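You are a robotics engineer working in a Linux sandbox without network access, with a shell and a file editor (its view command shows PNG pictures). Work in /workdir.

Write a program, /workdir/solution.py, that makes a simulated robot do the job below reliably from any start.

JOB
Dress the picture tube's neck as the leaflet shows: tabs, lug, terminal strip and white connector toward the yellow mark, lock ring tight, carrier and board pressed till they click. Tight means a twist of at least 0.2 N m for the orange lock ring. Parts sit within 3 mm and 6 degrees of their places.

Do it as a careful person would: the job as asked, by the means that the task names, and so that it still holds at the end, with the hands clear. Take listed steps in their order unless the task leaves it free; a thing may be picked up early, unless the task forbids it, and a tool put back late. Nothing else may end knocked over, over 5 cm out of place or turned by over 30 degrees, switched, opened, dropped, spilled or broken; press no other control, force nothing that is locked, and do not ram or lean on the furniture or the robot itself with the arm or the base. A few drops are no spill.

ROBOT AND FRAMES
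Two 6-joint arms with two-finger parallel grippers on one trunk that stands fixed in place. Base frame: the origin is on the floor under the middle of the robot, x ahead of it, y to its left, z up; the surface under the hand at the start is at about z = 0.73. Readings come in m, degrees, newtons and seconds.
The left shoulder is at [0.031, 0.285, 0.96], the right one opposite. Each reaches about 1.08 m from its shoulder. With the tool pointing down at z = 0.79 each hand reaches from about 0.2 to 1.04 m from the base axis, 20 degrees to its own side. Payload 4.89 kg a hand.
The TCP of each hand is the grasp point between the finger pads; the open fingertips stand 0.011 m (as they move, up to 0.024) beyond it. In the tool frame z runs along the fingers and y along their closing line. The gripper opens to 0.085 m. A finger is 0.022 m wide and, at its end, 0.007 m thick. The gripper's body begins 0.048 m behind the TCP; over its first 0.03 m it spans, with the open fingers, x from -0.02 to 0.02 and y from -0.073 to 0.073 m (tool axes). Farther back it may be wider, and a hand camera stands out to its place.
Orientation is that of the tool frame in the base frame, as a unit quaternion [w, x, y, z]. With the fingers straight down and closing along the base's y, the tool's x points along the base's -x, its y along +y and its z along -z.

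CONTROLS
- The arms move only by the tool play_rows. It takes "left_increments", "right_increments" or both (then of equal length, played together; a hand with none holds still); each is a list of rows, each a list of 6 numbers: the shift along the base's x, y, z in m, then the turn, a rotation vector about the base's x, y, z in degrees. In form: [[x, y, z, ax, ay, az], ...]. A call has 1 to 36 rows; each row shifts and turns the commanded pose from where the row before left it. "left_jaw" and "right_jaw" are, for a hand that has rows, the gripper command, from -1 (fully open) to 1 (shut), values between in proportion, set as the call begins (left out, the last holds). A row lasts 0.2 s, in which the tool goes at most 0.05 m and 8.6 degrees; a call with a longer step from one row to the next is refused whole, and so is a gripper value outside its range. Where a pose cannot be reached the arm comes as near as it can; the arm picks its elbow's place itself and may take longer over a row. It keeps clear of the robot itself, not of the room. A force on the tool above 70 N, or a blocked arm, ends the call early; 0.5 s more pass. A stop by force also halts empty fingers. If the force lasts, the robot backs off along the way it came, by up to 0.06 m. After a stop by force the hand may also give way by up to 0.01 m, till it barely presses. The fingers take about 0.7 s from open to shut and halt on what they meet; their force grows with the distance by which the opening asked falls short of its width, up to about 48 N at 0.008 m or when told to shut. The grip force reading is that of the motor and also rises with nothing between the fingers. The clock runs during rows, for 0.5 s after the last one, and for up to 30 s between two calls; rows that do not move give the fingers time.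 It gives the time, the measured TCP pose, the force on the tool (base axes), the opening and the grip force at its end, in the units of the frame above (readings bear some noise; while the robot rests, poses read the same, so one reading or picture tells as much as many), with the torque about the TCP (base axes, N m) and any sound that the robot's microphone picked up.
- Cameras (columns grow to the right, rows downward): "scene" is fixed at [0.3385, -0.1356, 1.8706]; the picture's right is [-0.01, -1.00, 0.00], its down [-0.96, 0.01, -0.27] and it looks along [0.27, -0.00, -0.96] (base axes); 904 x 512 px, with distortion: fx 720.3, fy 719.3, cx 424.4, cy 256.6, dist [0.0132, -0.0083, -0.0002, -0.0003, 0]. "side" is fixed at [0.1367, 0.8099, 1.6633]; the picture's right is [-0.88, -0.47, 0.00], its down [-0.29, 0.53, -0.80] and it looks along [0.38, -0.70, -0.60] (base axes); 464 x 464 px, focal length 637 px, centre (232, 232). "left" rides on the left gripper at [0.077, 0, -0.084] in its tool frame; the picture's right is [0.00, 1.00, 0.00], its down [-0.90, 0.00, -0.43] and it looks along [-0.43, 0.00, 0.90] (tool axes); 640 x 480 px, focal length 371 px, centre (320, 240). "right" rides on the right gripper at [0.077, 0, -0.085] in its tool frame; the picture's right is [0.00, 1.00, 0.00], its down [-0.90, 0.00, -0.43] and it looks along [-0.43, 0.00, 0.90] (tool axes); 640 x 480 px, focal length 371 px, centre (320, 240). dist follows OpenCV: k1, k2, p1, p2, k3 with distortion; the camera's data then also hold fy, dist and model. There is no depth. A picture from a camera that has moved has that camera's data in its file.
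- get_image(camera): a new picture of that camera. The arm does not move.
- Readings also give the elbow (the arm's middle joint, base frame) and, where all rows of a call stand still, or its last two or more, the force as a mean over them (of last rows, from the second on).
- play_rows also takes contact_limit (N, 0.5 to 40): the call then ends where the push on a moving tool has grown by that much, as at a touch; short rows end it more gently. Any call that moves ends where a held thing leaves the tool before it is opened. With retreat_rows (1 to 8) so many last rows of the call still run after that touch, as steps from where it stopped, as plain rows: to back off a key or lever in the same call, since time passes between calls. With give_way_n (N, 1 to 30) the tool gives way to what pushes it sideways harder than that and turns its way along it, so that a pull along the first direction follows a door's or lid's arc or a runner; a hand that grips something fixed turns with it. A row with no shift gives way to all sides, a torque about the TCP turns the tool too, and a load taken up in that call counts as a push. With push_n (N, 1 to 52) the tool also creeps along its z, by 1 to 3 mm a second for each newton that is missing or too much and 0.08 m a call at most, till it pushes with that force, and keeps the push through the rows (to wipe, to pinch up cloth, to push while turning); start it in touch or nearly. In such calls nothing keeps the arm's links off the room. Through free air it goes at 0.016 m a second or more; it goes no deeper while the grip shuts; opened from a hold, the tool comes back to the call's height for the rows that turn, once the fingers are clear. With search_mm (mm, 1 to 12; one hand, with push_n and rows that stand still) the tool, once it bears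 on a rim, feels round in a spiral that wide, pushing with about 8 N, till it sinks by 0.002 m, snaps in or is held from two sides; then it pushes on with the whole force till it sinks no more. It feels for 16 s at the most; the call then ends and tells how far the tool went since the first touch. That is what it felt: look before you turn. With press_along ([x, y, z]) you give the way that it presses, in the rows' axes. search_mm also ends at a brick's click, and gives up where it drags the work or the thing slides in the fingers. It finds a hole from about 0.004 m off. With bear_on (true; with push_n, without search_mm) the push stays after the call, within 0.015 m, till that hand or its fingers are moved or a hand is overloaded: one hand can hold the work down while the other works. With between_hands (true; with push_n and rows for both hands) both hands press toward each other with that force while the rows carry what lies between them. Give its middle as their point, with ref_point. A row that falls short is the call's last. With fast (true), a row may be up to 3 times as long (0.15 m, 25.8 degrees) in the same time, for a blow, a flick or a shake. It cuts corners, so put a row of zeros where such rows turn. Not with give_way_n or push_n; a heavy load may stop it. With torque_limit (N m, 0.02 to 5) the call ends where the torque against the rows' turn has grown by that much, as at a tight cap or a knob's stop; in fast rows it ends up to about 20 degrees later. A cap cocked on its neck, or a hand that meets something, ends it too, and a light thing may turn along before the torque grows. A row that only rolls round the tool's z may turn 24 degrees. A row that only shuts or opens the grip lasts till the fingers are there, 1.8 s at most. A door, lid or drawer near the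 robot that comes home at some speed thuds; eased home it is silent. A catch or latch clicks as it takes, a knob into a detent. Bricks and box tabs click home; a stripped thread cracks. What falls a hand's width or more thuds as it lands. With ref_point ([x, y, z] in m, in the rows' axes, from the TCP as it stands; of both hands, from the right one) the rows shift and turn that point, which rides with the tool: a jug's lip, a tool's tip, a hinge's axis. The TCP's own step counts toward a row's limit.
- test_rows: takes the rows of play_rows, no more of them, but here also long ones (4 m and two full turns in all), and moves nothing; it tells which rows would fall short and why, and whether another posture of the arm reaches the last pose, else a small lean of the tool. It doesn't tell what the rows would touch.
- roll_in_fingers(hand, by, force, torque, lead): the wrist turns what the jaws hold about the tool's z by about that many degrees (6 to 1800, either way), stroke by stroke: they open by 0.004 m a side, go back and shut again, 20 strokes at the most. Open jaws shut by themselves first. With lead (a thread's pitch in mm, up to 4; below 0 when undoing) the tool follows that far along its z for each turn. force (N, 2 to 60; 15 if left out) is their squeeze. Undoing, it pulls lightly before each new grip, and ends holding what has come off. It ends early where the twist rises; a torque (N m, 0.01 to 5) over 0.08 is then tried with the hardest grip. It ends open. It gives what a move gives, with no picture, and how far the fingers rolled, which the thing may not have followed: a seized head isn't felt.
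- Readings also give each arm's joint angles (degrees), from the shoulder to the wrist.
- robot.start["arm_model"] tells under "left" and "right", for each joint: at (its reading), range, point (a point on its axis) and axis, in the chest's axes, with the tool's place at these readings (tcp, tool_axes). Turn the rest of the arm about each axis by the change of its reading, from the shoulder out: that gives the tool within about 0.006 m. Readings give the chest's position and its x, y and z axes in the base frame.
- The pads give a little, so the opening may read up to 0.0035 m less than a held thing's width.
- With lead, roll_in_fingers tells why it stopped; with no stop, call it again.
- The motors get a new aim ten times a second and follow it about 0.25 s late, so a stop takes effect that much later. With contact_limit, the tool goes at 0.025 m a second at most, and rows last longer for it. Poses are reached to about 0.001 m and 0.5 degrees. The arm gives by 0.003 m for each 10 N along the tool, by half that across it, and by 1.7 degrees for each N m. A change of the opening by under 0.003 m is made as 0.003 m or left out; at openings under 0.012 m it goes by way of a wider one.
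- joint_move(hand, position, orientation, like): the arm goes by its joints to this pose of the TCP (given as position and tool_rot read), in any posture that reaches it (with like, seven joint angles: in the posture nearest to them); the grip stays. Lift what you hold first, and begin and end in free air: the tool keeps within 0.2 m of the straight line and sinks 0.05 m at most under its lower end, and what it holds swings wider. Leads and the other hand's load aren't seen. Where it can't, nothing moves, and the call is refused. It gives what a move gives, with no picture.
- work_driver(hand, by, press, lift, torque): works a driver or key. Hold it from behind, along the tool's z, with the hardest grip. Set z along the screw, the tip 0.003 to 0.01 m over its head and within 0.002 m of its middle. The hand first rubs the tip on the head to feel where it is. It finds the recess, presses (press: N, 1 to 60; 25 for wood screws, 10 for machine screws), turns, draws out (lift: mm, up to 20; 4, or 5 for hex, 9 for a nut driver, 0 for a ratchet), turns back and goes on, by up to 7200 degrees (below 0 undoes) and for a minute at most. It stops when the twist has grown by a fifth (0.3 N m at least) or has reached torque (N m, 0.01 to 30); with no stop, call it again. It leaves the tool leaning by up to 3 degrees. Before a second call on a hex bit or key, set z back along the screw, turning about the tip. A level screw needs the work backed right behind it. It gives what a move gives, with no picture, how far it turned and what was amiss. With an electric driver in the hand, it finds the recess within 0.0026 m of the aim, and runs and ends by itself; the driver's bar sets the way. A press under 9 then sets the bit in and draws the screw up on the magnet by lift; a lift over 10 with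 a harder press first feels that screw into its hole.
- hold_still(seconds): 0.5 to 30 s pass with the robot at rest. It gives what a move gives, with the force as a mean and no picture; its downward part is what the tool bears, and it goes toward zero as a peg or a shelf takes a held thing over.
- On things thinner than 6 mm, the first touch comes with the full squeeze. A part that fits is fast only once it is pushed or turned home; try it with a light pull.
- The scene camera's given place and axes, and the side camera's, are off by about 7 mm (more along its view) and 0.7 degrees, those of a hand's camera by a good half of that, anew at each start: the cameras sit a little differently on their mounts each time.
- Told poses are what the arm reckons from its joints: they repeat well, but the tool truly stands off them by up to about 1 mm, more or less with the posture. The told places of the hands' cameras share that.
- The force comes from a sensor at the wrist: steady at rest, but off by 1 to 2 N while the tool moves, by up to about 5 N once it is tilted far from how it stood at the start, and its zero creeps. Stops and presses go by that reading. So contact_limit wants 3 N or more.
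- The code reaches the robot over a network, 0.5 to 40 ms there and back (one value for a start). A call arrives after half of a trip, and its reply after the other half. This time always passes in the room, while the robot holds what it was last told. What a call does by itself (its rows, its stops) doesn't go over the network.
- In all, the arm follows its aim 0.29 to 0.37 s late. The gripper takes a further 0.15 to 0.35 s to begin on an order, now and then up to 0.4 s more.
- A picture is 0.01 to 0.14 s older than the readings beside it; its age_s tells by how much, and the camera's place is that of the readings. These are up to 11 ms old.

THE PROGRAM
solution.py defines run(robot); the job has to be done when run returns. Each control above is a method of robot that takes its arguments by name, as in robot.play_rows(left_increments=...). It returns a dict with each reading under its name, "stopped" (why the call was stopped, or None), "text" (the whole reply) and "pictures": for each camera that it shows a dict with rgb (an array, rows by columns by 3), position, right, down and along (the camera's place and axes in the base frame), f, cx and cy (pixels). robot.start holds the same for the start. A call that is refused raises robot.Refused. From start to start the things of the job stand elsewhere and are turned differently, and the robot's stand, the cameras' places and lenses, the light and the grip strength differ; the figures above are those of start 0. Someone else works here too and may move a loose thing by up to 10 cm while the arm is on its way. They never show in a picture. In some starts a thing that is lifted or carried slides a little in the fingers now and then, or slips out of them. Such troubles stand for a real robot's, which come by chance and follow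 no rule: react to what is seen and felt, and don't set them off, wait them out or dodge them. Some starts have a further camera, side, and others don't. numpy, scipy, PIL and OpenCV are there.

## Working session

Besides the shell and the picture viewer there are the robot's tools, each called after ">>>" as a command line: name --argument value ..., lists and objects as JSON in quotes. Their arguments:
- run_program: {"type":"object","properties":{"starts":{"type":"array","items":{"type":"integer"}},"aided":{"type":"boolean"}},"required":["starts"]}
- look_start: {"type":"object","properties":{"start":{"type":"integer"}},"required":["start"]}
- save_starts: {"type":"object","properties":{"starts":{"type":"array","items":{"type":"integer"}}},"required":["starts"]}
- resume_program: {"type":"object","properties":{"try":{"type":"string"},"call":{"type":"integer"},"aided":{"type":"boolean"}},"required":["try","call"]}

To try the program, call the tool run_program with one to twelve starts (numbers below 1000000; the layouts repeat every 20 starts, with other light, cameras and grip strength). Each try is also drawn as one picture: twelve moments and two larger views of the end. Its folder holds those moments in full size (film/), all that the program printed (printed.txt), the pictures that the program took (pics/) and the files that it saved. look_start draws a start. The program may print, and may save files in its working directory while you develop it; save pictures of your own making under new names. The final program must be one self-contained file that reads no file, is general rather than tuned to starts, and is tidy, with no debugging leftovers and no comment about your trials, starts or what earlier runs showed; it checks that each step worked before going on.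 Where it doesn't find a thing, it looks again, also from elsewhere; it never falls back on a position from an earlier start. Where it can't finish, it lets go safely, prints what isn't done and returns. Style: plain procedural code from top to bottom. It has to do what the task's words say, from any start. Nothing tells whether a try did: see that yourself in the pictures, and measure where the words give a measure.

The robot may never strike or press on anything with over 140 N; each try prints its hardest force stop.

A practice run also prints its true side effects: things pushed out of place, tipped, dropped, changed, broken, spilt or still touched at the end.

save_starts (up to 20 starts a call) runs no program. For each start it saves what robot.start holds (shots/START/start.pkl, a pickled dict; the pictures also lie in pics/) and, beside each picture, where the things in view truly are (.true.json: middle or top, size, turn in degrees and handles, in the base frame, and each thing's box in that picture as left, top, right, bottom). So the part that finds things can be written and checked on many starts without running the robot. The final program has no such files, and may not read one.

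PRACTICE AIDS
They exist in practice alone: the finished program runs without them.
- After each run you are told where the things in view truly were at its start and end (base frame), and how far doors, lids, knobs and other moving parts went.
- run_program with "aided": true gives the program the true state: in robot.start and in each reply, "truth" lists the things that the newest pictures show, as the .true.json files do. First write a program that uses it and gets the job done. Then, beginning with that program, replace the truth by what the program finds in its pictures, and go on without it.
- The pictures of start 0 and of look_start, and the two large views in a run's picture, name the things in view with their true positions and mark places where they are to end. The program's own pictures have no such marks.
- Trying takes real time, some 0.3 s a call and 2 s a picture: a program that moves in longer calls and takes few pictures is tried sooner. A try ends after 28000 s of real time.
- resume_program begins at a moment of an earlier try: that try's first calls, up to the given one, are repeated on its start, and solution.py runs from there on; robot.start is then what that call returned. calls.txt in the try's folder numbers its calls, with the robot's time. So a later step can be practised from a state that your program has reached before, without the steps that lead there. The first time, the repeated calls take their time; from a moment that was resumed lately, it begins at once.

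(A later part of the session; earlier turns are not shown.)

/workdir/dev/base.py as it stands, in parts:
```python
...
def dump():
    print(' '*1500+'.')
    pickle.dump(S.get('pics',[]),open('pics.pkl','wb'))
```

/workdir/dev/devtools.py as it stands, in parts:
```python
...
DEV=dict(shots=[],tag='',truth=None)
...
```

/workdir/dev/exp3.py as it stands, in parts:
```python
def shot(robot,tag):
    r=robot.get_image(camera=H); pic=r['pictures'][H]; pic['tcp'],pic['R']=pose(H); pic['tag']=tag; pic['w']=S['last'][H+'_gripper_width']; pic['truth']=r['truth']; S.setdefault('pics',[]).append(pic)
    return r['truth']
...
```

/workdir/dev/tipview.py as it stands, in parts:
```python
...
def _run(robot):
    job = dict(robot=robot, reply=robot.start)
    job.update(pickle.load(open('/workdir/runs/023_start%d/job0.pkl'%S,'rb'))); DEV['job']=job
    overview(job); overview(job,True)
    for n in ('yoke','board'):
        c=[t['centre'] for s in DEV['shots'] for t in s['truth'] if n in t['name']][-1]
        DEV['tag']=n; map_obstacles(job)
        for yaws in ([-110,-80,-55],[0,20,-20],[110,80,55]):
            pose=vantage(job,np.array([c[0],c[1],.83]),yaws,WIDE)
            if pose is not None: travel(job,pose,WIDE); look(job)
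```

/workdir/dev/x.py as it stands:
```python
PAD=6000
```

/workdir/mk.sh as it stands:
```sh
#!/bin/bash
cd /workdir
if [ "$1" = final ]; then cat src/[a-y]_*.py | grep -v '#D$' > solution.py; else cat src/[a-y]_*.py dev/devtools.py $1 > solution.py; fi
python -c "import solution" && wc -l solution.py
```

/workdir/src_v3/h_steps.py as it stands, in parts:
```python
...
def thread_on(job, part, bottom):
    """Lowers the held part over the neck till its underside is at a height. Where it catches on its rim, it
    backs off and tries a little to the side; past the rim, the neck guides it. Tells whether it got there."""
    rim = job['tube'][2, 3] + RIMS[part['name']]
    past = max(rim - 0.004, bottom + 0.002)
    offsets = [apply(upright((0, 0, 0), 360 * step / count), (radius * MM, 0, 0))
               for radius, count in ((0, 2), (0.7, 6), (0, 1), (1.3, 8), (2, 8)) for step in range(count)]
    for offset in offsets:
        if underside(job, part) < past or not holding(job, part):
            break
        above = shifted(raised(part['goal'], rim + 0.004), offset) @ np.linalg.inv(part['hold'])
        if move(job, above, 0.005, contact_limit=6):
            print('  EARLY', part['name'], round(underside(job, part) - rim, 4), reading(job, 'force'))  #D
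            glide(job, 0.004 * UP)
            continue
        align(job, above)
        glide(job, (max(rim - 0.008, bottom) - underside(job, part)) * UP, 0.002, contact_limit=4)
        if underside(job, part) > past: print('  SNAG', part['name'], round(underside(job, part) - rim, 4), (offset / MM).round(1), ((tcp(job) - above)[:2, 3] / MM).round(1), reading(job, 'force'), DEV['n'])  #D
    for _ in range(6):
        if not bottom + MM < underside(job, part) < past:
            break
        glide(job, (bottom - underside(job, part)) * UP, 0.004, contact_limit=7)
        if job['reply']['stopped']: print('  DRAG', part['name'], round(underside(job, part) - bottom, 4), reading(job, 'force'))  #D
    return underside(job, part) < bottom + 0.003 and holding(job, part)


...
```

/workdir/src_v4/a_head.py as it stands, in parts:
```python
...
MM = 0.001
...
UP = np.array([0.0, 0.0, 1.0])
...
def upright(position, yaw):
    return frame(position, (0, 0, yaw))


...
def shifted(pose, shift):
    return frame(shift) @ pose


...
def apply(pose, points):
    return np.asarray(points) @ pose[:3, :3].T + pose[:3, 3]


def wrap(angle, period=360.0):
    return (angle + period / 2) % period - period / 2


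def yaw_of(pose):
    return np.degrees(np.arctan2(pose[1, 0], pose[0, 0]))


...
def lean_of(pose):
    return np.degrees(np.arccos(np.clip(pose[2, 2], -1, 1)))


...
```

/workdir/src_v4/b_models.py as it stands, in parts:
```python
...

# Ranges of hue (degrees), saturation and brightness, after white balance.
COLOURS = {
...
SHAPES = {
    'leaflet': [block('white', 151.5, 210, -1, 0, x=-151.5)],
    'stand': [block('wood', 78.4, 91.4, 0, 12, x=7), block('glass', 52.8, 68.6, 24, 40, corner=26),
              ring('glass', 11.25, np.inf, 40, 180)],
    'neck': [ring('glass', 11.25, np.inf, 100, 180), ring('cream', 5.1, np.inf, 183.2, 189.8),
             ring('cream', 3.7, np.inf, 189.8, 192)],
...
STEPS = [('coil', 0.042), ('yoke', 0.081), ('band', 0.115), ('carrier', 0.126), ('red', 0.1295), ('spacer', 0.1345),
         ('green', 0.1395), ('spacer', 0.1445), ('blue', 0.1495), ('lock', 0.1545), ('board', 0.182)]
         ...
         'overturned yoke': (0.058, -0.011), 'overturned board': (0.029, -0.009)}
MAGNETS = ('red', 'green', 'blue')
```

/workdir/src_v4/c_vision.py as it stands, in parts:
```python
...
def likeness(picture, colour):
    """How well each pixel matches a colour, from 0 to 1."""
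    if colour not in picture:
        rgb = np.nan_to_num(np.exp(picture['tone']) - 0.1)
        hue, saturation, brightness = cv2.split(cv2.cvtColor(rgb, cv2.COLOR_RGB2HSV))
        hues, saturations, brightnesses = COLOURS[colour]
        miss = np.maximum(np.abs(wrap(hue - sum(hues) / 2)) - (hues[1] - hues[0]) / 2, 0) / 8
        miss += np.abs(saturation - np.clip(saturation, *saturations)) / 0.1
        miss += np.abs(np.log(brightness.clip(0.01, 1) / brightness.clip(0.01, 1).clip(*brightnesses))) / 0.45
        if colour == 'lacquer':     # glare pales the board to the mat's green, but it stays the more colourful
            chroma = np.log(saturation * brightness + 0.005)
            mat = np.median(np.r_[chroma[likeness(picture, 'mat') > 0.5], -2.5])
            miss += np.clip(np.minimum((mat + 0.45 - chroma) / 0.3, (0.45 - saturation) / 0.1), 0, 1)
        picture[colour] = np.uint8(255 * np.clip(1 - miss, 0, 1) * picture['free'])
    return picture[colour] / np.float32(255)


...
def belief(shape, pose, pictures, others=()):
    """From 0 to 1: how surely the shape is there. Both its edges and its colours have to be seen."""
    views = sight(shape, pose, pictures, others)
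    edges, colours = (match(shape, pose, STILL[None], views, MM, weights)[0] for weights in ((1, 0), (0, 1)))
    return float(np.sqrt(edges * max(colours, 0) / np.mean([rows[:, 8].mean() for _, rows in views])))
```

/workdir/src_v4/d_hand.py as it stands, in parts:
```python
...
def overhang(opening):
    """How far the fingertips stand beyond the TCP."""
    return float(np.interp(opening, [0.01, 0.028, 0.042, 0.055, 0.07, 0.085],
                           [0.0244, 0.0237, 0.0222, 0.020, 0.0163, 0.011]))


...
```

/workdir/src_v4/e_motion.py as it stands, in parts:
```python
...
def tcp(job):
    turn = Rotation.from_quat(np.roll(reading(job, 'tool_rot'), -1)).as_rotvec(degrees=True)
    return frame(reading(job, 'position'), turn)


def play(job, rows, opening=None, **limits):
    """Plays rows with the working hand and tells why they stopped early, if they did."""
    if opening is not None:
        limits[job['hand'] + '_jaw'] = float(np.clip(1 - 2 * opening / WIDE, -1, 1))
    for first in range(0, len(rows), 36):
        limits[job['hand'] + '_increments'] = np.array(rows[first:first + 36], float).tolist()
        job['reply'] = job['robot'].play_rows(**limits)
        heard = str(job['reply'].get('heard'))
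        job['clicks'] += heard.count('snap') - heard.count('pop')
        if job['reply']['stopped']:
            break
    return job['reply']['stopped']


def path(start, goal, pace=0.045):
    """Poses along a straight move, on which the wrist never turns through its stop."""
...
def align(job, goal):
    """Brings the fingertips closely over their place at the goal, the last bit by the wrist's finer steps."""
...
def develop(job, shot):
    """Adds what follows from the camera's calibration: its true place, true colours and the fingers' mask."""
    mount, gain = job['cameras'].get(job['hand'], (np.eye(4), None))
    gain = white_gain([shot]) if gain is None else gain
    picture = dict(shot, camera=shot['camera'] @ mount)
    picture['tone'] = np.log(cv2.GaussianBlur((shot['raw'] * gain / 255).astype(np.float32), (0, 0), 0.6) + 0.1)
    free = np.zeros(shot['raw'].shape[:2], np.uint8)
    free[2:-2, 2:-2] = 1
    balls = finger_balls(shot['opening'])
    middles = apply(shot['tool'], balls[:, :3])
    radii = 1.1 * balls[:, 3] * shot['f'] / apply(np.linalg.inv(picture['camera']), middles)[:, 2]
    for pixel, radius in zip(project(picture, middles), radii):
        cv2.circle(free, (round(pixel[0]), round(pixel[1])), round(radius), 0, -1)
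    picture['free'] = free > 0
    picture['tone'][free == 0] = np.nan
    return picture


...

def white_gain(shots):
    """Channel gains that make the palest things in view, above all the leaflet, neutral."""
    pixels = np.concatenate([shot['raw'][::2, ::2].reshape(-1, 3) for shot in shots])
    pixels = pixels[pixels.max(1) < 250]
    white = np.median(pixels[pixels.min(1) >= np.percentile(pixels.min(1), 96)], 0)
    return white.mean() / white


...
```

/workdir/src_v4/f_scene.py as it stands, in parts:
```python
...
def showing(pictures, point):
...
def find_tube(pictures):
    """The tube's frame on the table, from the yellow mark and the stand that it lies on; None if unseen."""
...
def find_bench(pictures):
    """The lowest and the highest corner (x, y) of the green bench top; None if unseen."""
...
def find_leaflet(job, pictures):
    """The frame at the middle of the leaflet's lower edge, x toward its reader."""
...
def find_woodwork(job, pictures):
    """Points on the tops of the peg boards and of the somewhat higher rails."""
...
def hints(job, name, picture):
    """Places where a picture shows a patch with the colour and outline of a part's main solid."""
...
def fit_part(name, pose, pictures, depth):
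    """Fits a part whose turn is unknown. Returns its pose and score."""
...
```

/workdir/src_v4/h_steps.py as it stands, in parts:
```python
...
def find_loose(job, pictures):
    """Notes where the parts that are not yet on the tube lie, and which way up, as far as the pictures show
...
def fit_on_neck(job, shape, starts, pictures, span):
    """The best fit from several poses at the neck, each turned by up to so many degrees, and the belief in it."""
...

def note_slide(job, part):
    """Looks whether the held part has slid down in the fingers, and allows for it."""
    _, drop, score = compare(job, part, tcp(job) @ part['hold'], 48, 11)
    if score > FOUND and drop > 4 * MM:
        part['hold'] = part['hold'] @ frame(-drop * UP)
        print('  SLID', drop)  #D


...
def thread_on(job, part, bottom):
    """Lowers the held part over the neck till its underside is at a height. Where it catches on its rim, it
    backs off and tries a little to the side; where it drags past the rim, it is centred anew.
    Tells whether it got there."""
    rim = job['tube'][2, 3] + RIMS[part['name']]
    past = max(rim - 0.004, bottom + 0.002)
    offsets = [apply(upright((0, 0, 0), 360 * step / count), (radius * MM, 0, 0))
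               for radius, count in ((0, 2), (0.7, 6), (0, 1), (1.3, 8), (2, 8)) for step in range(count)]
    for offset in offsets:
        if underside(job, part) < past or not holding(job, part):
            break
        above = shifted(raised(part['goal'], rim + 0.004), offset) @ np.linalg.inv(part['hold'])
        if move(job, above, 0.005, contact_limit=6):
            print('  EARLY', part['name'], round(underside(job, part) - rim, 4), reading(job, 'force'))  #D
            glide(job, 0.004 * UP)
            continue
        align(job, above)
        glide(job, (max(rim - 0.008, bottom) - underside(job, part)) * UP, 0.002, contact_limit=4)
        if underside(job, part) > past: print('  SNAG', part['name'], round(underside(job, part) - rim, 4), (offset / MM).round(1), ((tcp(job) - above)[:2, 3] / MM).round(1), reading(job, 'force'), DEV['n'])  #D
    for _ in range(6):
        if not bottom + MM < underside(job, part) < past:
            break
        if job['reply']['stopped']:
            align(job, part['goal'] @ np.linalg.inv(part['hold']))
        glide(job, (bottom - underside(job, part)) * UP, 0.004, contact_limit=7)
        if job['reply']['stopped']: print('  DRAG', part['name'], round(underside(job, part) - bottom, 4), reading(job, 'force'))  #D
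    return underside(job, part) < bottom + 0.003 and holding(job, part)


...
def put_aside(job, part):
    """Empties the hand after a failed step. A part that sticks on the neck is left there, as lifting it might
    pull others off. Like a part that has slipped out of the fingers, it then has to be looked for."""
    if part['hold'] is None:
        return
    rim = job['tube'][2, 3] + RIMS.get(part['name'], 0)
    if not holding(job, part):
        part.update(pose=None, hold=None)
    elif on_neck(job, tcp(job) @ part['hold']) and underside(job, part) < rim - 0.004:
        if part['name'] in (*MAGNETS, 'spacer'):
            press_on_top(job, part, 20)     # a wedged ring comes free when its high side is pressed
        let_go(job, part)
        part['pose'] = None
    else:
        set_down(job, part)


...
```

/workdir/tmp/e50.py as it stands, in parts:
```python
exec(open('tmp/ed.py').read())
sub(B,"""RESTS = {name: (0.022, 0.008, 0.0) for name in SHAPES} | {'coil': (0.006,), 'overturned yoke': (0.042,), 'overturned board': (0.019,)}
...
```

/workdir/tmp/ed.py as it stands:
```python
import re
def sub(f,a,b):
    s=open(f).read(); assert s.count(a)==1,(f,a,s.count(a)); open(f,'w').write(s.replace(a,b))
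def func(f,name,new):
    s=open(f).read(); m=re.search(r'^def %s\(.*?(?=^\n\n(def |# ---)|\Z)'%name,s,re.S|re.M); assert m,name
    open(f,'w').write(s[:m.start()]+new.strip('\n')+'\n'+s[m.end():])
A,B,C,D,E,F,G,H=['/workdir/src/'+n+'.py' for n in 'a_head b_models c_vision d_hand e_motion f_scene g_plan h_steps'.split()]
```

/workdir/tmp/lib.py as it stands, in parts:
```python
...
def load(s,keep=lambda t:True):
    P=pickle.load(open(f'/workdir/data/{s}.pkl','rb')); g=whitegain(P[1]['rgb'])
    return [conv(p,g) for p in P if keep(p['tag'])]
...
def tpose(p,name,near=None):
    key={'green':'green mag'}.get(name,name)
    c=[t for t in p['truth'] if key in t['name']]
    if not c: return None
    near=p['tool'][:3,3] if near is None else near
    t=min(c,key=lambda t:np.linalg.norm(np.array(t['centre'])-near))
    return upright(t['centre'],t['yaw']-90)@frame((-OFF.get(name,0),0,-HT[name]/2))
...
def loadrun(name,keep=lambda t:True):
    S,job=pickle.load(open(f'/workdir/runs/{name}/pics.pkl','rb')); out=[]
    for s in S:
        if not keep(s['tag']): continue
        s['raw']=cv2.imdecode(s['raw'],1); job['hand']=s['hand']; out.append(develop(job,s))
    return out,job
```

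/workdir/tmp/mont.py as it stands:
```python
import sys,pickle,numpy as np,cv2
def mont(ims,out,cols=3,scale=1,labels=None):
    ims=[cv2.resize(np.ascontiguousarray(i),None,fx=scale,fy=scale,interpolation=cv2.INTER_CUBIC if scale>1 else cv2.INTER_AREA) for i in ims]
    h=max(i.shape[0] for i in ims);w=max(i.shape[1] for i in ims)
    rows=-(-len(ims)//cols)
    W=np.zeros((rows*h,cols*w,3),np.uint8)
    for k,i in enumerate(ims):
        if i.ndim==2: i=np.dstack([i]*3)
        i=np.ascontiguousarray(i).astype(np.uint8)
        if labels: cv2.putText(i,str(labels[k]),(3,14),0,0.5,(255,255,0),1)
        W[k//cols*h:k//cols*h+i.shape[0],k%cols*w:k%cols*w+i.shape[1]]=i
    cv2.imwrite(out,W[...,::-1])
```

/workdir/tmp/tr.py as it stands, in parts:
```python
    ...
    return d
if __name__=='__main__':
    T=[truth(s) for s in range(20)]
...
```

View /workdir/tmp/m.png

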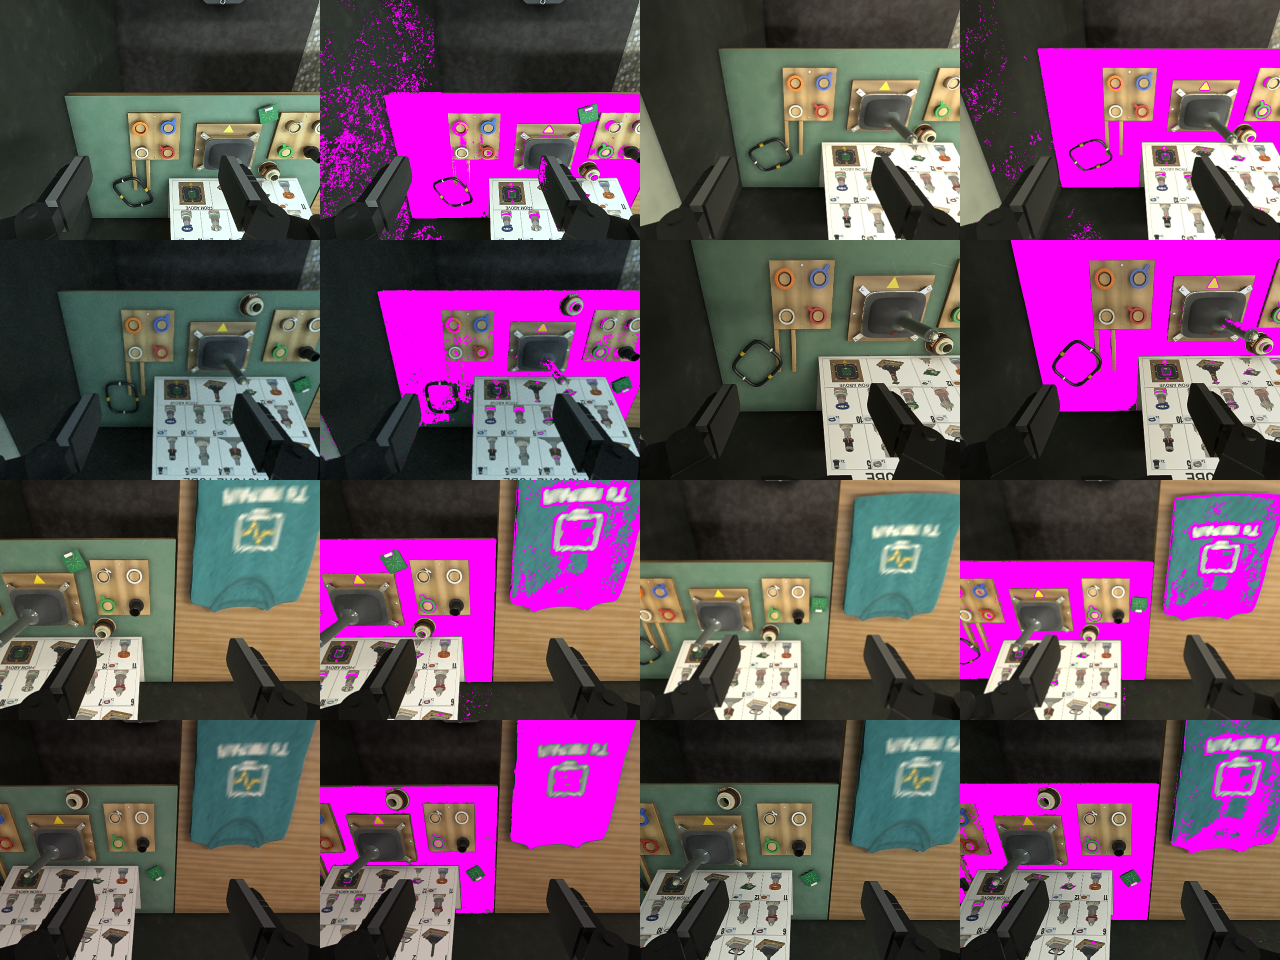

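```bash
cd /workdir; cat > tmp/e1.py <<'E'
exec(open('tmp/ed.py').read())
func(E,'white_gain','''def colour_gain(shots):
    """Channel gains that give the bench's mat its usual brightness and make the leaflet's paper neutral."""
    pixels = np.concatenate([cv2.blur(shot['raw'], (3, 3))[::3, ::3].reshape(-1, 3) for shot in shots]) / 255
    pixels = pixels[(pixels.min(1) > 0.1) & (pixels.max(1) < 0.97)]
    red, green, blue = np.log(pixels / MAT).T
    mat = pixels[(np.abs(red - blue) < 0.3) & (np.abs(green - (red + blue) / 2 - 0.03) < 0.07)]
    gain = MAT / np.median(np.r_[mat, [MAT]], 0)
    pixels = pixels * gain
    paper = pixels[(pixels.min(1) > 0.6) & (np.ptp(pixels, axis=1) < 0.1)]
    return gain / np.median(np.r_[paper / paper.mean(1, keepdims=True), np.ones((100, 3))], 0)
''')
sub(E,"white_gain([shot])","colour_gain([shot])")
sub(E,"white_gain(shots)\n    return np.sum","colour_gain(shots)\n    return np.sum")
sub(B,"# Ranges of hue","MAT = np.array([0.3, 0.38, 0.334])      # red, green and blue of the bench's mat in usual light\n# Ranges of hue")
E
python tmp/e1.py; cat > tmp/br.py <<'E'
exec(open('/workdir/tmp/lib.py').read())
import os
for d in sorted(glob.glob('runs/0*')):
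    if not os.path.exists(d+'/pics.pkl') or d[5:8] not in('020','021','045','051'): continue
    S,job=pickle.load(open(d+'/pics.pkl','rb'))
    S=[s for s in S if s['hand']=='right'][:13]
    for s in S: s['raw']=cv2.imdecode(s['raw'],1)
    g=job['cameras']['right'][1]; n=colour_gain(S[1:13]); f=colour_gain(S[:1])
    print(d[5:],g.round(3),(n/g).mean().round(2),((n/g/(n/g).mean()-1)*100).round(1),((f/n/(f/n).mean()-1)*100).round(1))
E
python tmp/br.py
```

```text
020_start1 [1.    0.986 1.014] 1.05 [-0.3  0.   0.2] [ 0.1 -0.3  0.2]
020_start12 [0.994 0.99  1.016] 0.9 [-0.1 -0.1  0.3] [-0.2 -0.4  0.6]
020_start14 [0.951 0.979 1.079] 0.83 [-0.2 -0.1  0.3] [-0.2  0.1  0.1]
020_start17 [0.976 0.998 1.027] 1.05 [-0.4 -0.1  0.6] [ 0. -0. -0.]
020_start18 [0.986 0.986 1.029] 0.92 [-0.3 -0.2  0.6] [-0.2 -0.3  0.5]
020_start2 [0.937 0.983 1.092] 0.98 [-1.  0.  1.] [-0.6  0.1  0.5]
020_start4 [0.978 0.991 1.032] 1.01 [-0.3 -0.4  0.6] [-0.3 -0.2  0.4]
020_start8 [0.991 0.995 1.014] 1.1 [-0.2 -0.3  0.5] [ 0.1 -0.1  0. ]
021_start25 [0.943 0.985 1.082] 0.99 [-0.3  0.1  0.2] [-0.2 -0.1  0.3]
021_start26 [0.99  0.984 1.027] 1.2 [-0.2 -0.2  0.4] [-0.1 -0.1  0.2]
021_start29 [0.961 0.987 1.057] 1.03 [-0.3 -0.1  0.4] [-0.  0. -0.]
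021_start30 [0.984 0.98  1.038] 1.05 [-0. -0.  0.] [ 0. -0. -0.]
021_start33 [0.963 0.994 1.046] 1.03 [-0.1 -0.   0.2] [-0.1 -0.   0.1]
021_start35 [0.95  0.997 1.059] 1.13 [-0.2  0.1  0.1] [-0.2 -0.1  0.3]
021_start36 [0.937 0.985 1.091] 1.16 [-0.3  0.1  0.2] [-0.3 -0.1  0.4]
021_start39 [0.982 0.994 1.024] 0.89 [-0.3 -0.1  0.4] [-0.2 -0.1  0.3]
045_start40 [0.945 0.98  1.085] 1.01 [-0.5 -0.3  0.7] [ 0.1  0.  -0.1]
045_start43 [0.961 0.986 1.058] 0.9 [-0.5 -0.2  0.7] [-0.2 -0.1  0.3]
045_start47 [0.984 0.994 1.023] 1.05 [-0.4  0.2  0.2] [-0.3 -0.4  0.7]
045_start51 [0.961 0.98  1.064] 1.17 [-0.  -0.2  0.3] [-0.1 -0.   0.1]
045_start57 [0.989 0.985 1.028] 0.94 [-0.1 -0.1  0.3] [ 0.1  0.1 -0.2]
045_start58 [1.014 0.978 1.009] 1.04 [-0.1 -0.1  0.2] [-0.  -0.1  0.1]
051_start40 [0.945 0.98  1.085] 1.01 [-0.5 -0.3  0.7] [ 0.1  0.  -0.1]
051_start41 [0.96  0.997 1.047] 0.8 [-0.2  0.   0.1] [-0.1 -0.1  0.1]
051_start42 [1.001 0.968 1.033] 0.94 [-0.3 -0.2  0.5] [ 0.  -0.1  0.1]
051_start44 [0.93  0.974 1.114] 0.87 [-0.2 -0.   0.2] [-0.6 -0.1  0.6]
051_start45 [0.962 0.978 1.067] 0.82 [-0.5  0.2  0.3] [-0.2 -0.5  0.7]
051_start46 [0.956 0.981 1.069] 1.0 [-0.5 -0.2  0.7] [-0.3 -0.1  0.4]
051_start48 [1.019 0.969 1.013] 1.47 [ 0. -0.  0.] [-0.  -0.1  0.1]
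051_start49 [0.963 0.993 1.048] 1.03 [-0.9 -0.1  1. ] [ 0.  0. -0.]
```

```bash
cd /workdir; cat > tmp/ev1.py <<'E'
exec(open('/workdir/tmp/lib.py').read())
import os
from multiprocessing import Pool
cv2.setNumThreads(1)
RUNS=[d for d in sorted(glob.glob('runs/0*')) if os.path.exists(d+'/pics.pkl') and d[5:8] in('020','021','045','051')]
def one(d):
    S,_=pickle.load(open(d+'/pics.pkl','rb')); job=pickle.load(open(d+'/job0.pkl','rb')); job['hand']='right'
    S=[s for s in S if s['hand']=='right'][:13]
    for s in S: s['raw']=cv2.imdecode(s['raw'],1)
    out=[]
    for g in(job['cameras']['right'][1],colour_gain(S[1:13])):
        job['cameras']['right']=(job['cameras']['right'][0],g)
        V=[develop(job,s) for s in S[1:7]]; row=[]
        for part in job['parts']:
            pose=part['pose']
            if pose is None: pose=part['pose']=fit_part('coil',tpose(V[1],'coil'),V[:3],1.5*MM)[0]
            views = showing(V, apply(pose, SHAPES[part['name']][0]['high'] * UP))
            views = sorted(views, key=lambda view: np.linalg.norm(view['camera'][:3, 3] - pose[:3, 3]))[:3]
            row.append(belief(SHAPES[part['name']],pose,views))
        c=sorted([(r,np.linalg.norm((ps[0]-job['parts'][0]['pose'])[:2,3])) for p in V for r,ps in hints(job,'coil',p)],reverse=True)
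        k=[i for i,x in enumerate(c) if x[1]<.015]
        row+=[c[k[0]][0],k[0]/100,c[k[0]][1]*10] if k else [0,1,1]
        out.append(row)
    return out
if __name__=='__main__':
    R=np.array(Pool(2).map(one,RUNS)); np.set_printoptions(linewidth=200)
    print([n for n,_ in STEPS],'resp rank mm')
    for v in(0,1):
        print(v); print((np.percentile(R[:,v],[0,10,50,100],axis=0)*100).round().astype(int))
    print((R[RUNS.index('runs/051_start48')]*100).round().astype(int))
E
export OMP_NUM_THREADS=1 OPENBLAS_NUM_THREADS=1; time python tmp/ev1.py
cat > tmp/e1.py <<'E'
exec(open('tmp/ed.py').read())
sub(C,"""        if colour == 'lacquer':""","""        if colour == 'black':       # deep shade makes the mat as dark, but it stays greener
            miss += np.maximum(rgb[..., 1] - (rgb[..., 0] + rgb[..., 2]) / 2 - 0.012, 0) / 0.025
        if colour == 'lacquer':""")
E
python tmp/e1.py; python tmp/ev1.py
```

```text
['coil', 'yoke', 'band', 'carrier', 'red', 'spacer', 'green', 'spacer', 'blue', 'lock', 'board'] resp rank mm
0
[[28 34 56  0 55 71 37 72 60 56 35 24  0  0]
 [43 39 61 47 56 73 43 73 62 57 44 41  0  1]
 [50 42 69 54 62 76 47 76 66 59 50 57  0  3]
 [61 47 76 61 66 79 53 79 70 61 63 73  9 11]]
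1
[[40 37 56  0 55 73 39 72 61 56 35 41  0  0]
 [44 40 60 49 57 74 43 73 62 57 44 46  0  1]
 [49 42 69 55 62 76 48 77 67 59 50 57  0  3]
 [61 45 75 60 66 79 53 79 70 61 63 71  0  6]]
[[28 34 62 46 55 71 45 74 63 56 44 24  9 11]
 [40 38 60 52 57 73 47 75 64 58 45 42  0  3]]
['coil', 'yoke', 'band', 'carrier', 'red', 'spacer', 'green', 'spacer', 'blue', 'lock', 'board'] resp rank mm
0
[[38 35 56  0 55 71 37 72 60 56 35 47  0  0]
 [46 40 61 47 56 73 43 73 62 57 44 50  0  1]
 [52 43 69 54 62 76 47 76 66 59 50 57  0  2]
 [63 47 76 61 66 79 53 79 70 61 63 76  0  6]]
1
[[46 37 56  0 55 73 39 72 61 56 35 50  0  0]
 [47 40 60 49 57 74 43 73 62 57 44 52  0  1]
 [52 42 69 55 62 76 48 77 67 59 50 57  0  1]
 [63 46 75 60 66 79 53 79 70 61 63 78  0  6]]
[[38 35 62 46 55 71 45 74 63 56 44 49  0  2]
 [46 38 60 52 57 73 47 75 64 58 45 53  0  1]]
real	0m54.735s
user	1m40.474s
sys	0m0.775s
```

```bash
cd /workdir; grep -H "loose \[(" runs/0{20,21,45,51}_*/printed.txt | cut -c1-170; cat > tmp/ev2.py <<'E'
exec(open('/workdir/tmp/lib.py').read())
import os,time
from multiprocessing import Pool
cv2.setNumThreads(1)
RUNS=[d for d in sorted(glob.glob('runs/0*')) if os.path.exists(d+'/pics.pkl') and d[5:8] in sys.argv[1:]]
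_print=print
def print(*a,**k): pass
def one(d):
    S,_=pickle.load(open(d+'/pics.pkl','rb')); job=pickle.load(open(d+'/job0.pkl','rb')); job['hand']='right'
    S=[s for s in S if s['hand']=='right'][:13]
    for s in S: s['raw']=cv2.imdecode(s['raw'],1)
    job['cameras']['right']=(job['cameras']['right'][0],colour_gain(S[1:13]))
    V=[develop(job,s) for s in S[1:13]]; t=time.process_time()
    old=[p['pose'] for p in job['parts']]
    b=find_bench(V[:6]); L=find_leaflet(job,V[:6]); W=find_woodwork(job,V[:6]); T=find_tube(V[:6])
    find_loose(job,V[:6]); row=[]
    for p,o in zip(job['parts'],old):
        if p['pose'] is None: row.append((p['name'],None)); continue
        e=min(np.linalg.norm((p['pose']-q)[:3,3]) for q in old if q is not None)
        if e>.002 or p['score']<.38: row.append((p['name'],round(p['score'],2),round(e,3)))
    _print(d[5:],'bench',(np.abs(b-job['bench']).max()*1e3).round(),'leaf',(np.abs(L-job['leaflet'])[:3,3].max()*1e3).round(),'wood',round(len(W)/len(job['woodwork']),2),'tube',(np.abs(T-job['tube'])[:2,3].max()*1e3).round(1),round(belief(SHAPES['neck'], job['tube'], V[9:]),2),row,round(time.process_time()-t),flush=True)
if __name__=='__main__': Pool(2).map(one,RUNS,1)
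E
export OMP_NUM_THREADS=1 OPENBLAS_NUM_THREADS=1; timeout 570 python tmp/ev2.py 020 021 045 051
```

```text
runs/020_start1/printed.txt:  loose [('carrier', 0.36)]
runs/020_start12/printed.txt:  loose [('carrier', 0.37)]
runs/020_start14/printed.txt:  loose [('carrier', None)]
runs/020_start14/printed.txt:  loose [('carrier', None), ('board', 0.39)]
runs/020_start18/printed.txt:  loose [('carrier', 0.35)]
runs/020_start2/printed.txt:  loose [('carrier', 0.36), ('green', 0.37)]
runs/021_start26/printed.txt:  loose [('coil', 0.37)]
runs/021_start35/printed.txt:  loose [('yoke', 0.39)]
runs/045_start40/printed.txt:  loose [('board', 0.36)]
runs/051_start48/printed.txt:  loose [('coil', None), ('yoke', 0.35)]
runs/051_start48/printed.txt:  loose [('coil', None), ('yoke', 0.35)]
runs/051_start48/printed.txt:  loose [('coil', None), ('yoke', 0.3)]
020_start12 bench 0.0 leaf 0.0 wood 1.0 tube 0.3 0.5 [] 20
020_start1 bench 0.0 leaf 0.0 wood 1.0 tube 0.3 0.46 [] 30
020_start17 bench 0.0 leaf 0.0 wood 1.0 tube 0.3 0.5 [] 18
020_start14 bench 2.0 leaf 0.0 wood 1.0 tube 0.6 0.47 [('carrier', np.float64(0.5), np.float64(0.076))] 30
020_start18 bench 2.0 leaf 0.0 wood 1.0 tube 0.7 0.47 [('carrier', np.float64(0.51), np.float64(0.003))] 23
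020_start2 bench 0.0 leaf 0.0 wood 0.99 tube 0.3 0.48 [] 25
020_start4 bench 0.0 leaf 0.0 wood 1.0 tube 0.5 0.49 [] 17
020_start8 bench 0.0 leaf 0.0 wood 1.0 tube 0.6 0.48 [] 26
021_start25 bench 0.0 leaf 0.0 wood 1.0 tube 0.8 0.47 [] 19
021_start26 bench 0.0 leaf 0.0 wood 1.0 tube 0.4 0.48 [] 19
021_start29 bench 0.0 leaf 0.0 wood 1.0 tube 0.3 0.5 [] 18
021_start30 bench 2.0 leaf 0.0 wood 1.0 tube 0.3 0.47 [] 21
021_start33 bench 0.0 leaf 0.0 wood 1.0 tube 0.8 0.48 [] 18
021_start36 bench 0.0 leaf 0.0 wood 1.0 tube 0.6 0.48 [] 16
021_start35 bench 0.0 leaf 0.0 wood 1.0 tube 0.2 0.5 [] 21
021_start39 bench 0.0 leaf 0.0 wood 1.0 tube 0.6 0.49 [] 15
045_start40 bench 0.0 leaf 0.0 wood 1.0 tube 0.2 0.46 [('board', np.float64(0.35), np.float64(0.0))] 21
045_start43 bench 2.0 leaf 0.0 wood 0.99 tube 0.4 0.48 [] 15
045_start47 bench 0.0 leaf 0.0 wood 0.99 tube 0.4 0.49 [] 15
045_start51 bench 0.0 leaf 0.0 wood 1.0 tube 0.2 0.49 [('board', np.float64(0.45), np.float64(0.002))] 22
045_start57 bench 0.0 leaf 0.0 wood 1.0 tube 0.4 0.49 [] 15
045_start58 bench 0.0 leaf 0.0 wood 1.0 tube 0.0 0.49 [] 14
051_start40 bench 0.0 leaf 0.0 wood 1.0 tube 0.3 0.48 [] 22
051_start41 bench 0.0 leaf 0.0 wood 1.0 tube 0.4 0.49 [('yoke', np.float64(0.37), np.float64(0.0))] 24
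051_start42 bench 0.0 leaf 0.0 wood 1.0 tube 0.5 0.49 [] 16
051_start45 bench 0.0 leaf 0.0 wood 0.99 tube 0.4 0.47 [] 19
051_start44 bench 0.0 leaf 0.0 wood 1.0 tube 0.5 0.46 [] 23
051_start46 bench 0.0 leaf 2.0 wood 1.0 tube 0.9 0.49 [] 19
051_start48 bench 2.0 leaf 0.0 wood 1.01 tube 0.2 0.48 [('coil', np.float64(0.47), np.float64(0.177))] 26
051_start49 bench 0.0 leaf 0.0 wood 0.99 tube 0.6 0.49 [] 25
```

```bash
cd /workdir; awk '/STEP 1 /,/STEP 2/' runs/051_start45/printed.txt | cut -c1-160;  awk '/STEP 2 /,/STEP 3/' runs/051_start41/printed.txt | cut -c1-160; cat > tmp/c49.py <<'E'
exec(open('/workdir/tmp/lib.py').read())
P,job=loadrun('051_start49',lambda t:t.startswith('red') and ('inspect' in t or 'note_slide' in t))
Q,job=loadrun('051_start46',lambda t:t.startswith('red') and ('note_slide' in t))
B,job=loadrun('051_start41',lambda t:t.startswith('band') and ('compare' in t))
ims=[]
for p in P+Q+B:
    im=cv2.resize(p['raw'][150:380,205:435],None,fx=1.1,fy=1.1,interpolation=cv2.INTER_CUBIC); cv2.putText(im,str(p['call']),(5,20),0,.6,(255,255,0),2); ims.append(im)
mont(ims,'tmp/m.png',6)
E
python tmp/c49.py
```

```text
STEP 1 yoke call 112 t 197 cpu 41
  inspect yoke right E[0.2 0.3 0.3] 0.0 tilt 0/0 [0.59, 0.49] [(0.825, -10), (0.825, 70)]
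  plan cost 0.23 0.042499999999999996 [ 0.   -0.    0.06]
  take yoke yaw 70 lean 0 off [-0.6  0.2 -0.1] 
  turn yoke 0.1 seen [-0.4 -0.2  1. ] belief 0.48 err E[-0.8  0.4  0.2] 0.2 tilt 0/0
  turn yoke 0.1 seen [ 0.2 -0.4 -1. ] belief 0.46 err E[-0.8  0.4  0.2] 0.2 tilt 0/0
  SNAG yoke -0.0037 [0. 0. 0.] [-0.2  0.1] [-0.6 -0.8 -1. ] 141
  DRAG yoke 0.0373 [-6.6 -2.2 -2.6]
  DRAG yoke 0.0319 [-6.3 -2.6 -1.6]
  DRAG yoke 0.0297 [-6.5 -2.2 -1.9]
  DRAG yoke 0.017 [-5.8 -2.9 -1.2]
  DRAG yoke 0.0056 [-6.1 -2.5 -1.5]
  DRAG yoke 0.0024 [-1.  -0.6 -1.2]
  turn yoke -0.2 seen [-0.5  0.1  1. ] belief 0.48 err E[0.4 0.6 0. ] -0.2 tilt 0/0
  down yoke 5.3 [-0.2 -0.2 -0.9]
  turn yoke -0.2 seen [-0.6  0.1  1. ] belief 0.56 err E[ 0.5  0.5 -0.4] -0.1 tilt 0/0
STEP 2 band call 161 t 258 cpu 43
STEP 2 band call 121 t 206 cpu 60
  inspect band right E[-0.   0.6  0.6] 0.4 tilt 0/0 [0.73, 0.75] [(0.81, 15), (0.81, -39)]
  plan cost 0.13 0.0485 [ 0.    -0.     0.025]
  take band yaw -40 lean 0 off [ 0.2 -0.2  0. ] 
  turn band 9.0 seen [ 0.6  0.2 -1. ] belief 0.38 err E[0.1 0.  0.8] 1.0 tilt 0/0
  turn band 9.1 seen [ 0.6  0.1 -1. ] belief 0.39 err E[-0.9  0.   0.8] 1.0 tilt 0/0
  turn band -0.6 seen [ 0.6  0.1 -1. ] belief 0.38 err E[-0.9  0.5  0.6] -0.5 tilt 0/0
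  turn band 0.3 seen [ 0.7  0.5 -1. ] belief 0.38 err E[-0.1  0.4  1.5] 0.3 tilt 0/0
  down band 5.8 [0.3 0.  0.3]
  turn band 10.5 seen [-0.   0.2  1. ] belief 0.45 err E[-0.8 -0.1 -0.3] 7.6 tilt 0/0
  take band yaw 11 lean 28 off [-0.3  0.1 -0.7] 
  turn band -5.1 seen [-0.3  0.6  1. ] belief 0.34 err E[ 0.1 -0.2 -0.1] 1.9 tilt 0/0
  turn band -2.1 seen [0.  0.6 1. ] belief 0.38 err E[-0.5 -0.5 -0.4] -0.0 tilt 0/0
  turn band -0.3 seen [0.1 0.5 1. ] belief 0.36 err E[-0.6 -0.4 -0.4] -0.3 tilt 0/0
  down band 5.0 [ 0.4 -0.6 -0.3]
  turn band 0.1 seen [ 2.   1.5 -1. ] belief 0.35 err E[ 0.2 -0.7 -0.3] 3.2 tilt 0/0
STEP 3 carrier call 177 t 277 cpu 62
```

View /workdir/tmp/m.png

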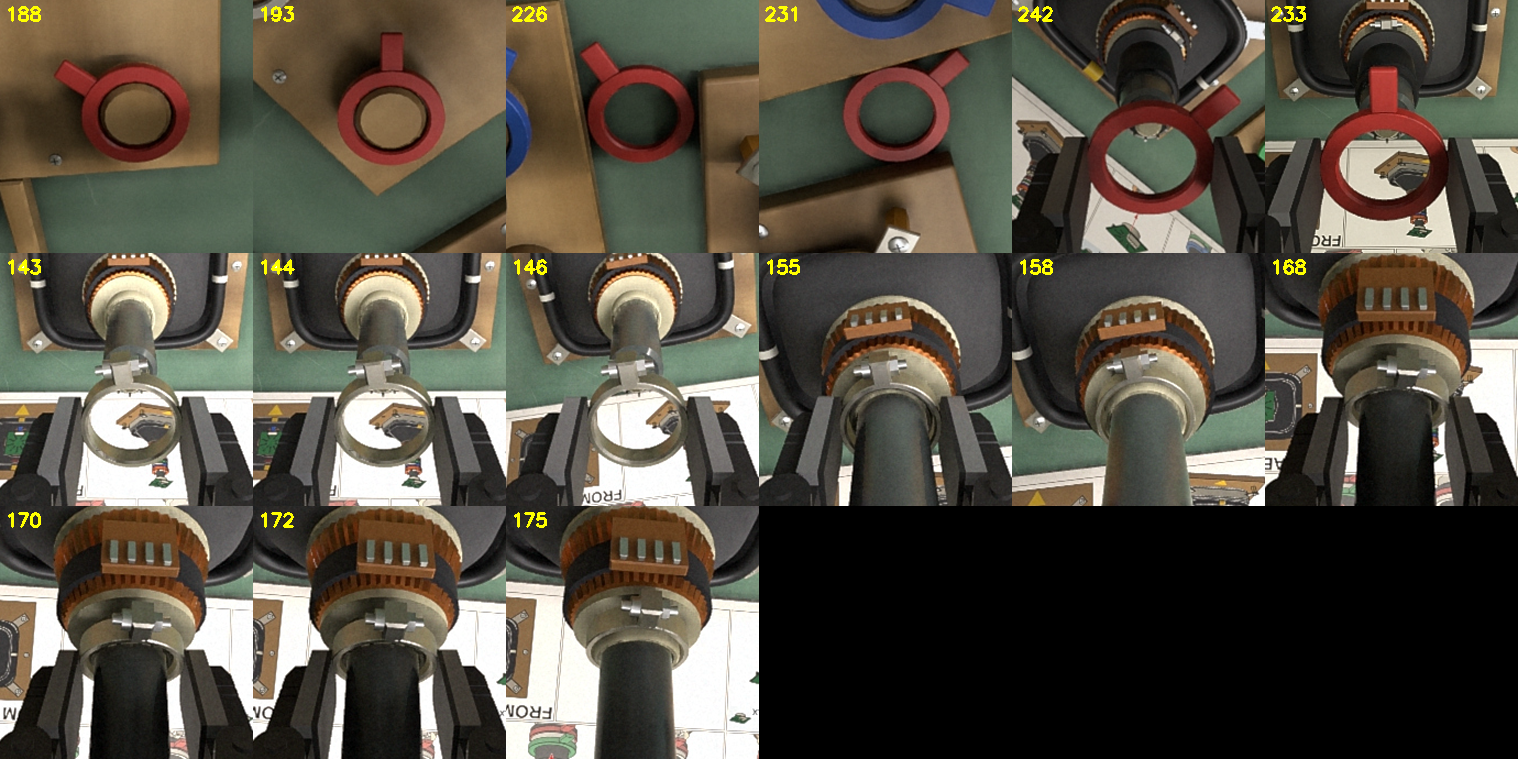

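```bash
cd /workdir; cat > tmp/e1.py <<'E'
exec(open('tmp/ed.py').read())
sub(B,"MAGNETS = ('red', 'green', 'blue')\n","MAGNETS = ('red', 'green', 'blue')\nFLAT_RINGS = (*MAGNETS, 'spacer')      # these have play on the carrier, and wedge on it if they tip\n")
sub(H,"""        if job['reply']['stopped']:
            align(""","""        if job['reply']['stopped'] and part['name'] in FLAT_RINGS:
            align(""")
sub(H,"if part['name'] in (*MAGNETS, 'spacer'):","if part['name'] in FLAT_RINGS:")
sub(H,"""where it drags past the rim, it is centred anew.
    Tells whether it got there.""","""past the rim, the neck guides it. Tells whether it got there.""")
E
python tmp/e1.py; cat > tmp/mkband.py <<'E'
exec(open('/workdir/tmp/lib.py').read())
import os
RUNS=[d for d in sorted(glob.glob('runs/0*')) if os.path.exists(d+'/pics.pkl') and d[5:8] in sys.argv[1:]]
out=[]
for d in RUNS:
    S,job=pickle.load(open(d+'/pics.pkl','rb')); job['hand']='right'
    S=[s for s in S if s['hand']=='right']
    job['cameras']['right']=(job['cameras']['right'][0],colour_gain([dict(raw=cv2.imdecode(s['raw'],1)) for s in S[1:13]]))
    j=dict(hand='right',cameras=job['cameras'],tube=job['tube'])
    out+=[(d[5:],j,s) for s in S if s['tag'].endswith('compare') and 'note_slide' not in s['tag']]
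pickle.dump(out,open('tmp/cmp.pkl','wb')); print(len(out))
E
python tmp/mkband.py 020 021 045 051; cat > tmp/evb.py <<'E'
exec(open('/workdir/tmp/lib.py').read())
from multiprocessing import Pool
cv2.setNumThreads(1)
name=sys.argv[1]
if len(sys.argv)>2: exec(sys.argv[2])
D=[x for x in pickle.load(open('tmp/cmp.pkl','rb')) if x[2]['tag'].startswith(name)]
def one(x):
    d,job,s=x; p=develop(job,dict(s,raw=cv2.imdecode(s['raw'],1))); T=tpose(p,name)
    start=upright((*job['tube'][:2,3],T[2,3]),180)
    seen,score=fit_on_neck(job,SHAPES[name],[shifted(start,-k*MM*UP) for k in(-1,1,3)],[p],12)
    kind=2 if 'dress' in s['tag'] else 0 if T[2,3]>.93 else 1
    return kind+3*(180-lean_of(s['tool'])>10),wrap(yaw_of(seen)-yaw_of(T)),score
if __name__=='__main__':
    R=np.array(Pool(2).map(one,D))
    for k in range(6):
        r=R[R[:,0]==k]
        if len(r): print(name,k,len(r),'mean %.1f sd %.1f'%(r[:,1].mean(),r[:,1].std()),np.sort(np.abs(r[:,1]))[::-1][:4].round(1),'belief',np.percentile(r[:,2],[0,10,50]).round(2))
E
export OMP_NUM_THREADS=1 OPENBLAS_NUM_THREADS=1; for n in band yoke carrier green blue spacer lock board; do python tmp/evb.py $n; done
```

```text
244
band 0 14 mean 0.3 sd 0.6 [1.3 1.2 1.  0.8] belief [0.36 0.36 0.38]
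band 1 12 mean 0.5 sd 0.5 [1.2 1.2 0.9 0.8] belief [0.35 0.37 0.4 ]
band 2 12 mean 0.6 sd 0.5 [1.4 1.4 1.  0.9] belief [0.35 0.41 0.44]
band 4 3 mean 1.7 sd 0.3 [2.  1.7 1.3] belief [0.32 0.32 0.33]
band 5 1 mean 1.8 sd 0.0 [1.8] belief [0.34 0.34 0.34]
yoke 0 12 mean 0.1 sd 0.4 [0.7 0.7 0.6 0.5] belief [0.41 0.42 0.45]
yoke 1 12 mean 0.1 sd 0.3 [0.7 0.6 0.4 0.3] belief [0.42 0.44 0.46]
yoke 2 12 mean -0.1 sd 0.3 [0.6 0.4 0.4 0.4] belief [0.47 0.51 0.54]
carrier 2 12 mean 0.4 sd 173.8 [178.3 178.2 178.  176. ] belief [0.51 0.52 0.55]
green 0 13 mean -0.3 sd 0.6 [1.4 1.  1.  0.7] belief [0.61 0.62 0.65]
green 1 12 mean -0.2 sd 0.4 [0.8 0.7 0.6 0.5] belief [0.58 0.58 0.6 ]
green 2 12 mean 0.0 sd 0.3 [0.5 0.5 0.3 0.3] belief [0.7  0.7  0.72]
blue 0 13 mean -0.6 sd 0.4 [1.4 1.1 1.1 0.9] belief [0.68 0.68 0.69]
blue 1 14 mean -0.1 sd 0.3 [0.7 0.6 0.4 0.4] belief [0.64 0.65 0.66]
blue 2 12 mean -0.1 sd 0.2 [0.5 0.4 0.4 0.3] belief [0.75 0.75 0.76]
spacer 2 24 mean -1.6 sd 7.3 [26.2 10.7  8.9  8.3] belief [0.31 0.43 0.56]
board 2 12 mean -0.0 sd 0.3 [0.6 0.5 0.4 0.4] belief [0.54 0.79 0.81]Traceback (most recent call last):
  File "/workdir/tmp/evb.py", line 16, in <module>
    r=R[R[:,0]==k]
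        ~^^^^^
IndexError: too many indices for array: array is 1-dimensional, but 2 were indexed
```

```bash
cd /workdir; cat >> dev/devtools.py <<'E'
_align=align
def align(job,goal):
    n=DEV['n']; _align(job,goal); miss=apply(goal - tcp(job), overhang(0) * UP)[:2]/MM
    if np.linalg.norm(miss)>.3: print('  ALIGN',DEV['n']-n,miss.round(2),traceback.extract_stack()[-2].name,DEV['n'])
E
echo "PAD=3100" > dev/x.py; ./mk.sh dev/x.py; cat tmp/anom.py
```

```text
1658 solution.py
import sys,re,glob,numpy as np
for f in sorted(glob.glob('/workdir/runs/%s*/printed.txt'%sys.argv[1])):
    L=[l.rstrip() for l in open(f)]; print('==',f.split('/')[-2]); step=''; sn={}; out=[]; seen=set()
    for l in L:
        s=l.strip(); show=False
        if s.startswith('STEP'): step=s.split()[2]; seen=set()
        elif s.startswith(('SNAG','EARLY','DRAG')): k=s[0]+step; sn[k]=sn.get(k,0)+1
        elif s.startswith('inspect'):
            b=[float(x) for x in re.findall(r'\[([\d., ]+)\] \[\(',s)[0].split(',')]
            m=re.search(r'E\[([^\]]+)\] (\S+)',s); e=np.array(m[1].split(),float) if m else np.zeros(3)
            show=min(b)<.38 or len(b)<2 or np.abs(e[:2]).max()>1.2 or abs(e[2])>1.8 or ('i' in seen and step!='board'); seen.add('i')
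        elif s.startswith('turn'):
            b=float(re.search(r'belief (\S+)',s)[1]); m=re.search(r'E\[([^\]]+)\] (\S+)',s)
            show=b<.3 or (m and abs(float(m[2]))>2.2) or abs(float(s.split()[2]))>15
        elif s.startswith('plan cost'): show=float(s.split()[2])>5
        elif s.startswith('take'): show=not s.endswith(']')
        elif s.startswith('down'): show=float(s.split()[2])>dict(yoke=5.5,band=6.5,spacer=4.5,lock=7,board=4,carrier=3.5).get(step,2.5)
        elif s.startswith('press'): show=float(re.search(r'(\S+?) *\]',s)[1])>42
        elif s.startswith('coil down'): show=float(s.split()[2])>.012
        elif s.startswith('coil lies'): sn['coilviews']=sn.get('coilviews',0)+1; show=float(re.search(r'belief (\S+)',s)[1])<.33
        elif s.startswith('stroke'): sn['strokes']=sn.get('strokes',0)+1; sn['deg']=int(s.split()[1])
        elif s.startswith('tabs'): show='nan' in s or np.abs(np.array(re.search(r'\[([^\]]+)\]',s)[1].split(),float)).max()>5.5
        elif s.startswith('comb'): sn['comb']=round(sn.get('comb',0)+.2,1)
        elif s.startswith('tube'): show=min(map(float,s.split()[-2:]))<.4
        elif s in('loose []','.','','Not done: []','Done.') or s.startswith('real'): pass
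        else: show=True
        if show: print('  ',step,'|',s[:int(sys.argv[2]) if len(sys.argv)>2 else 135])
    print('  ',sn)
```

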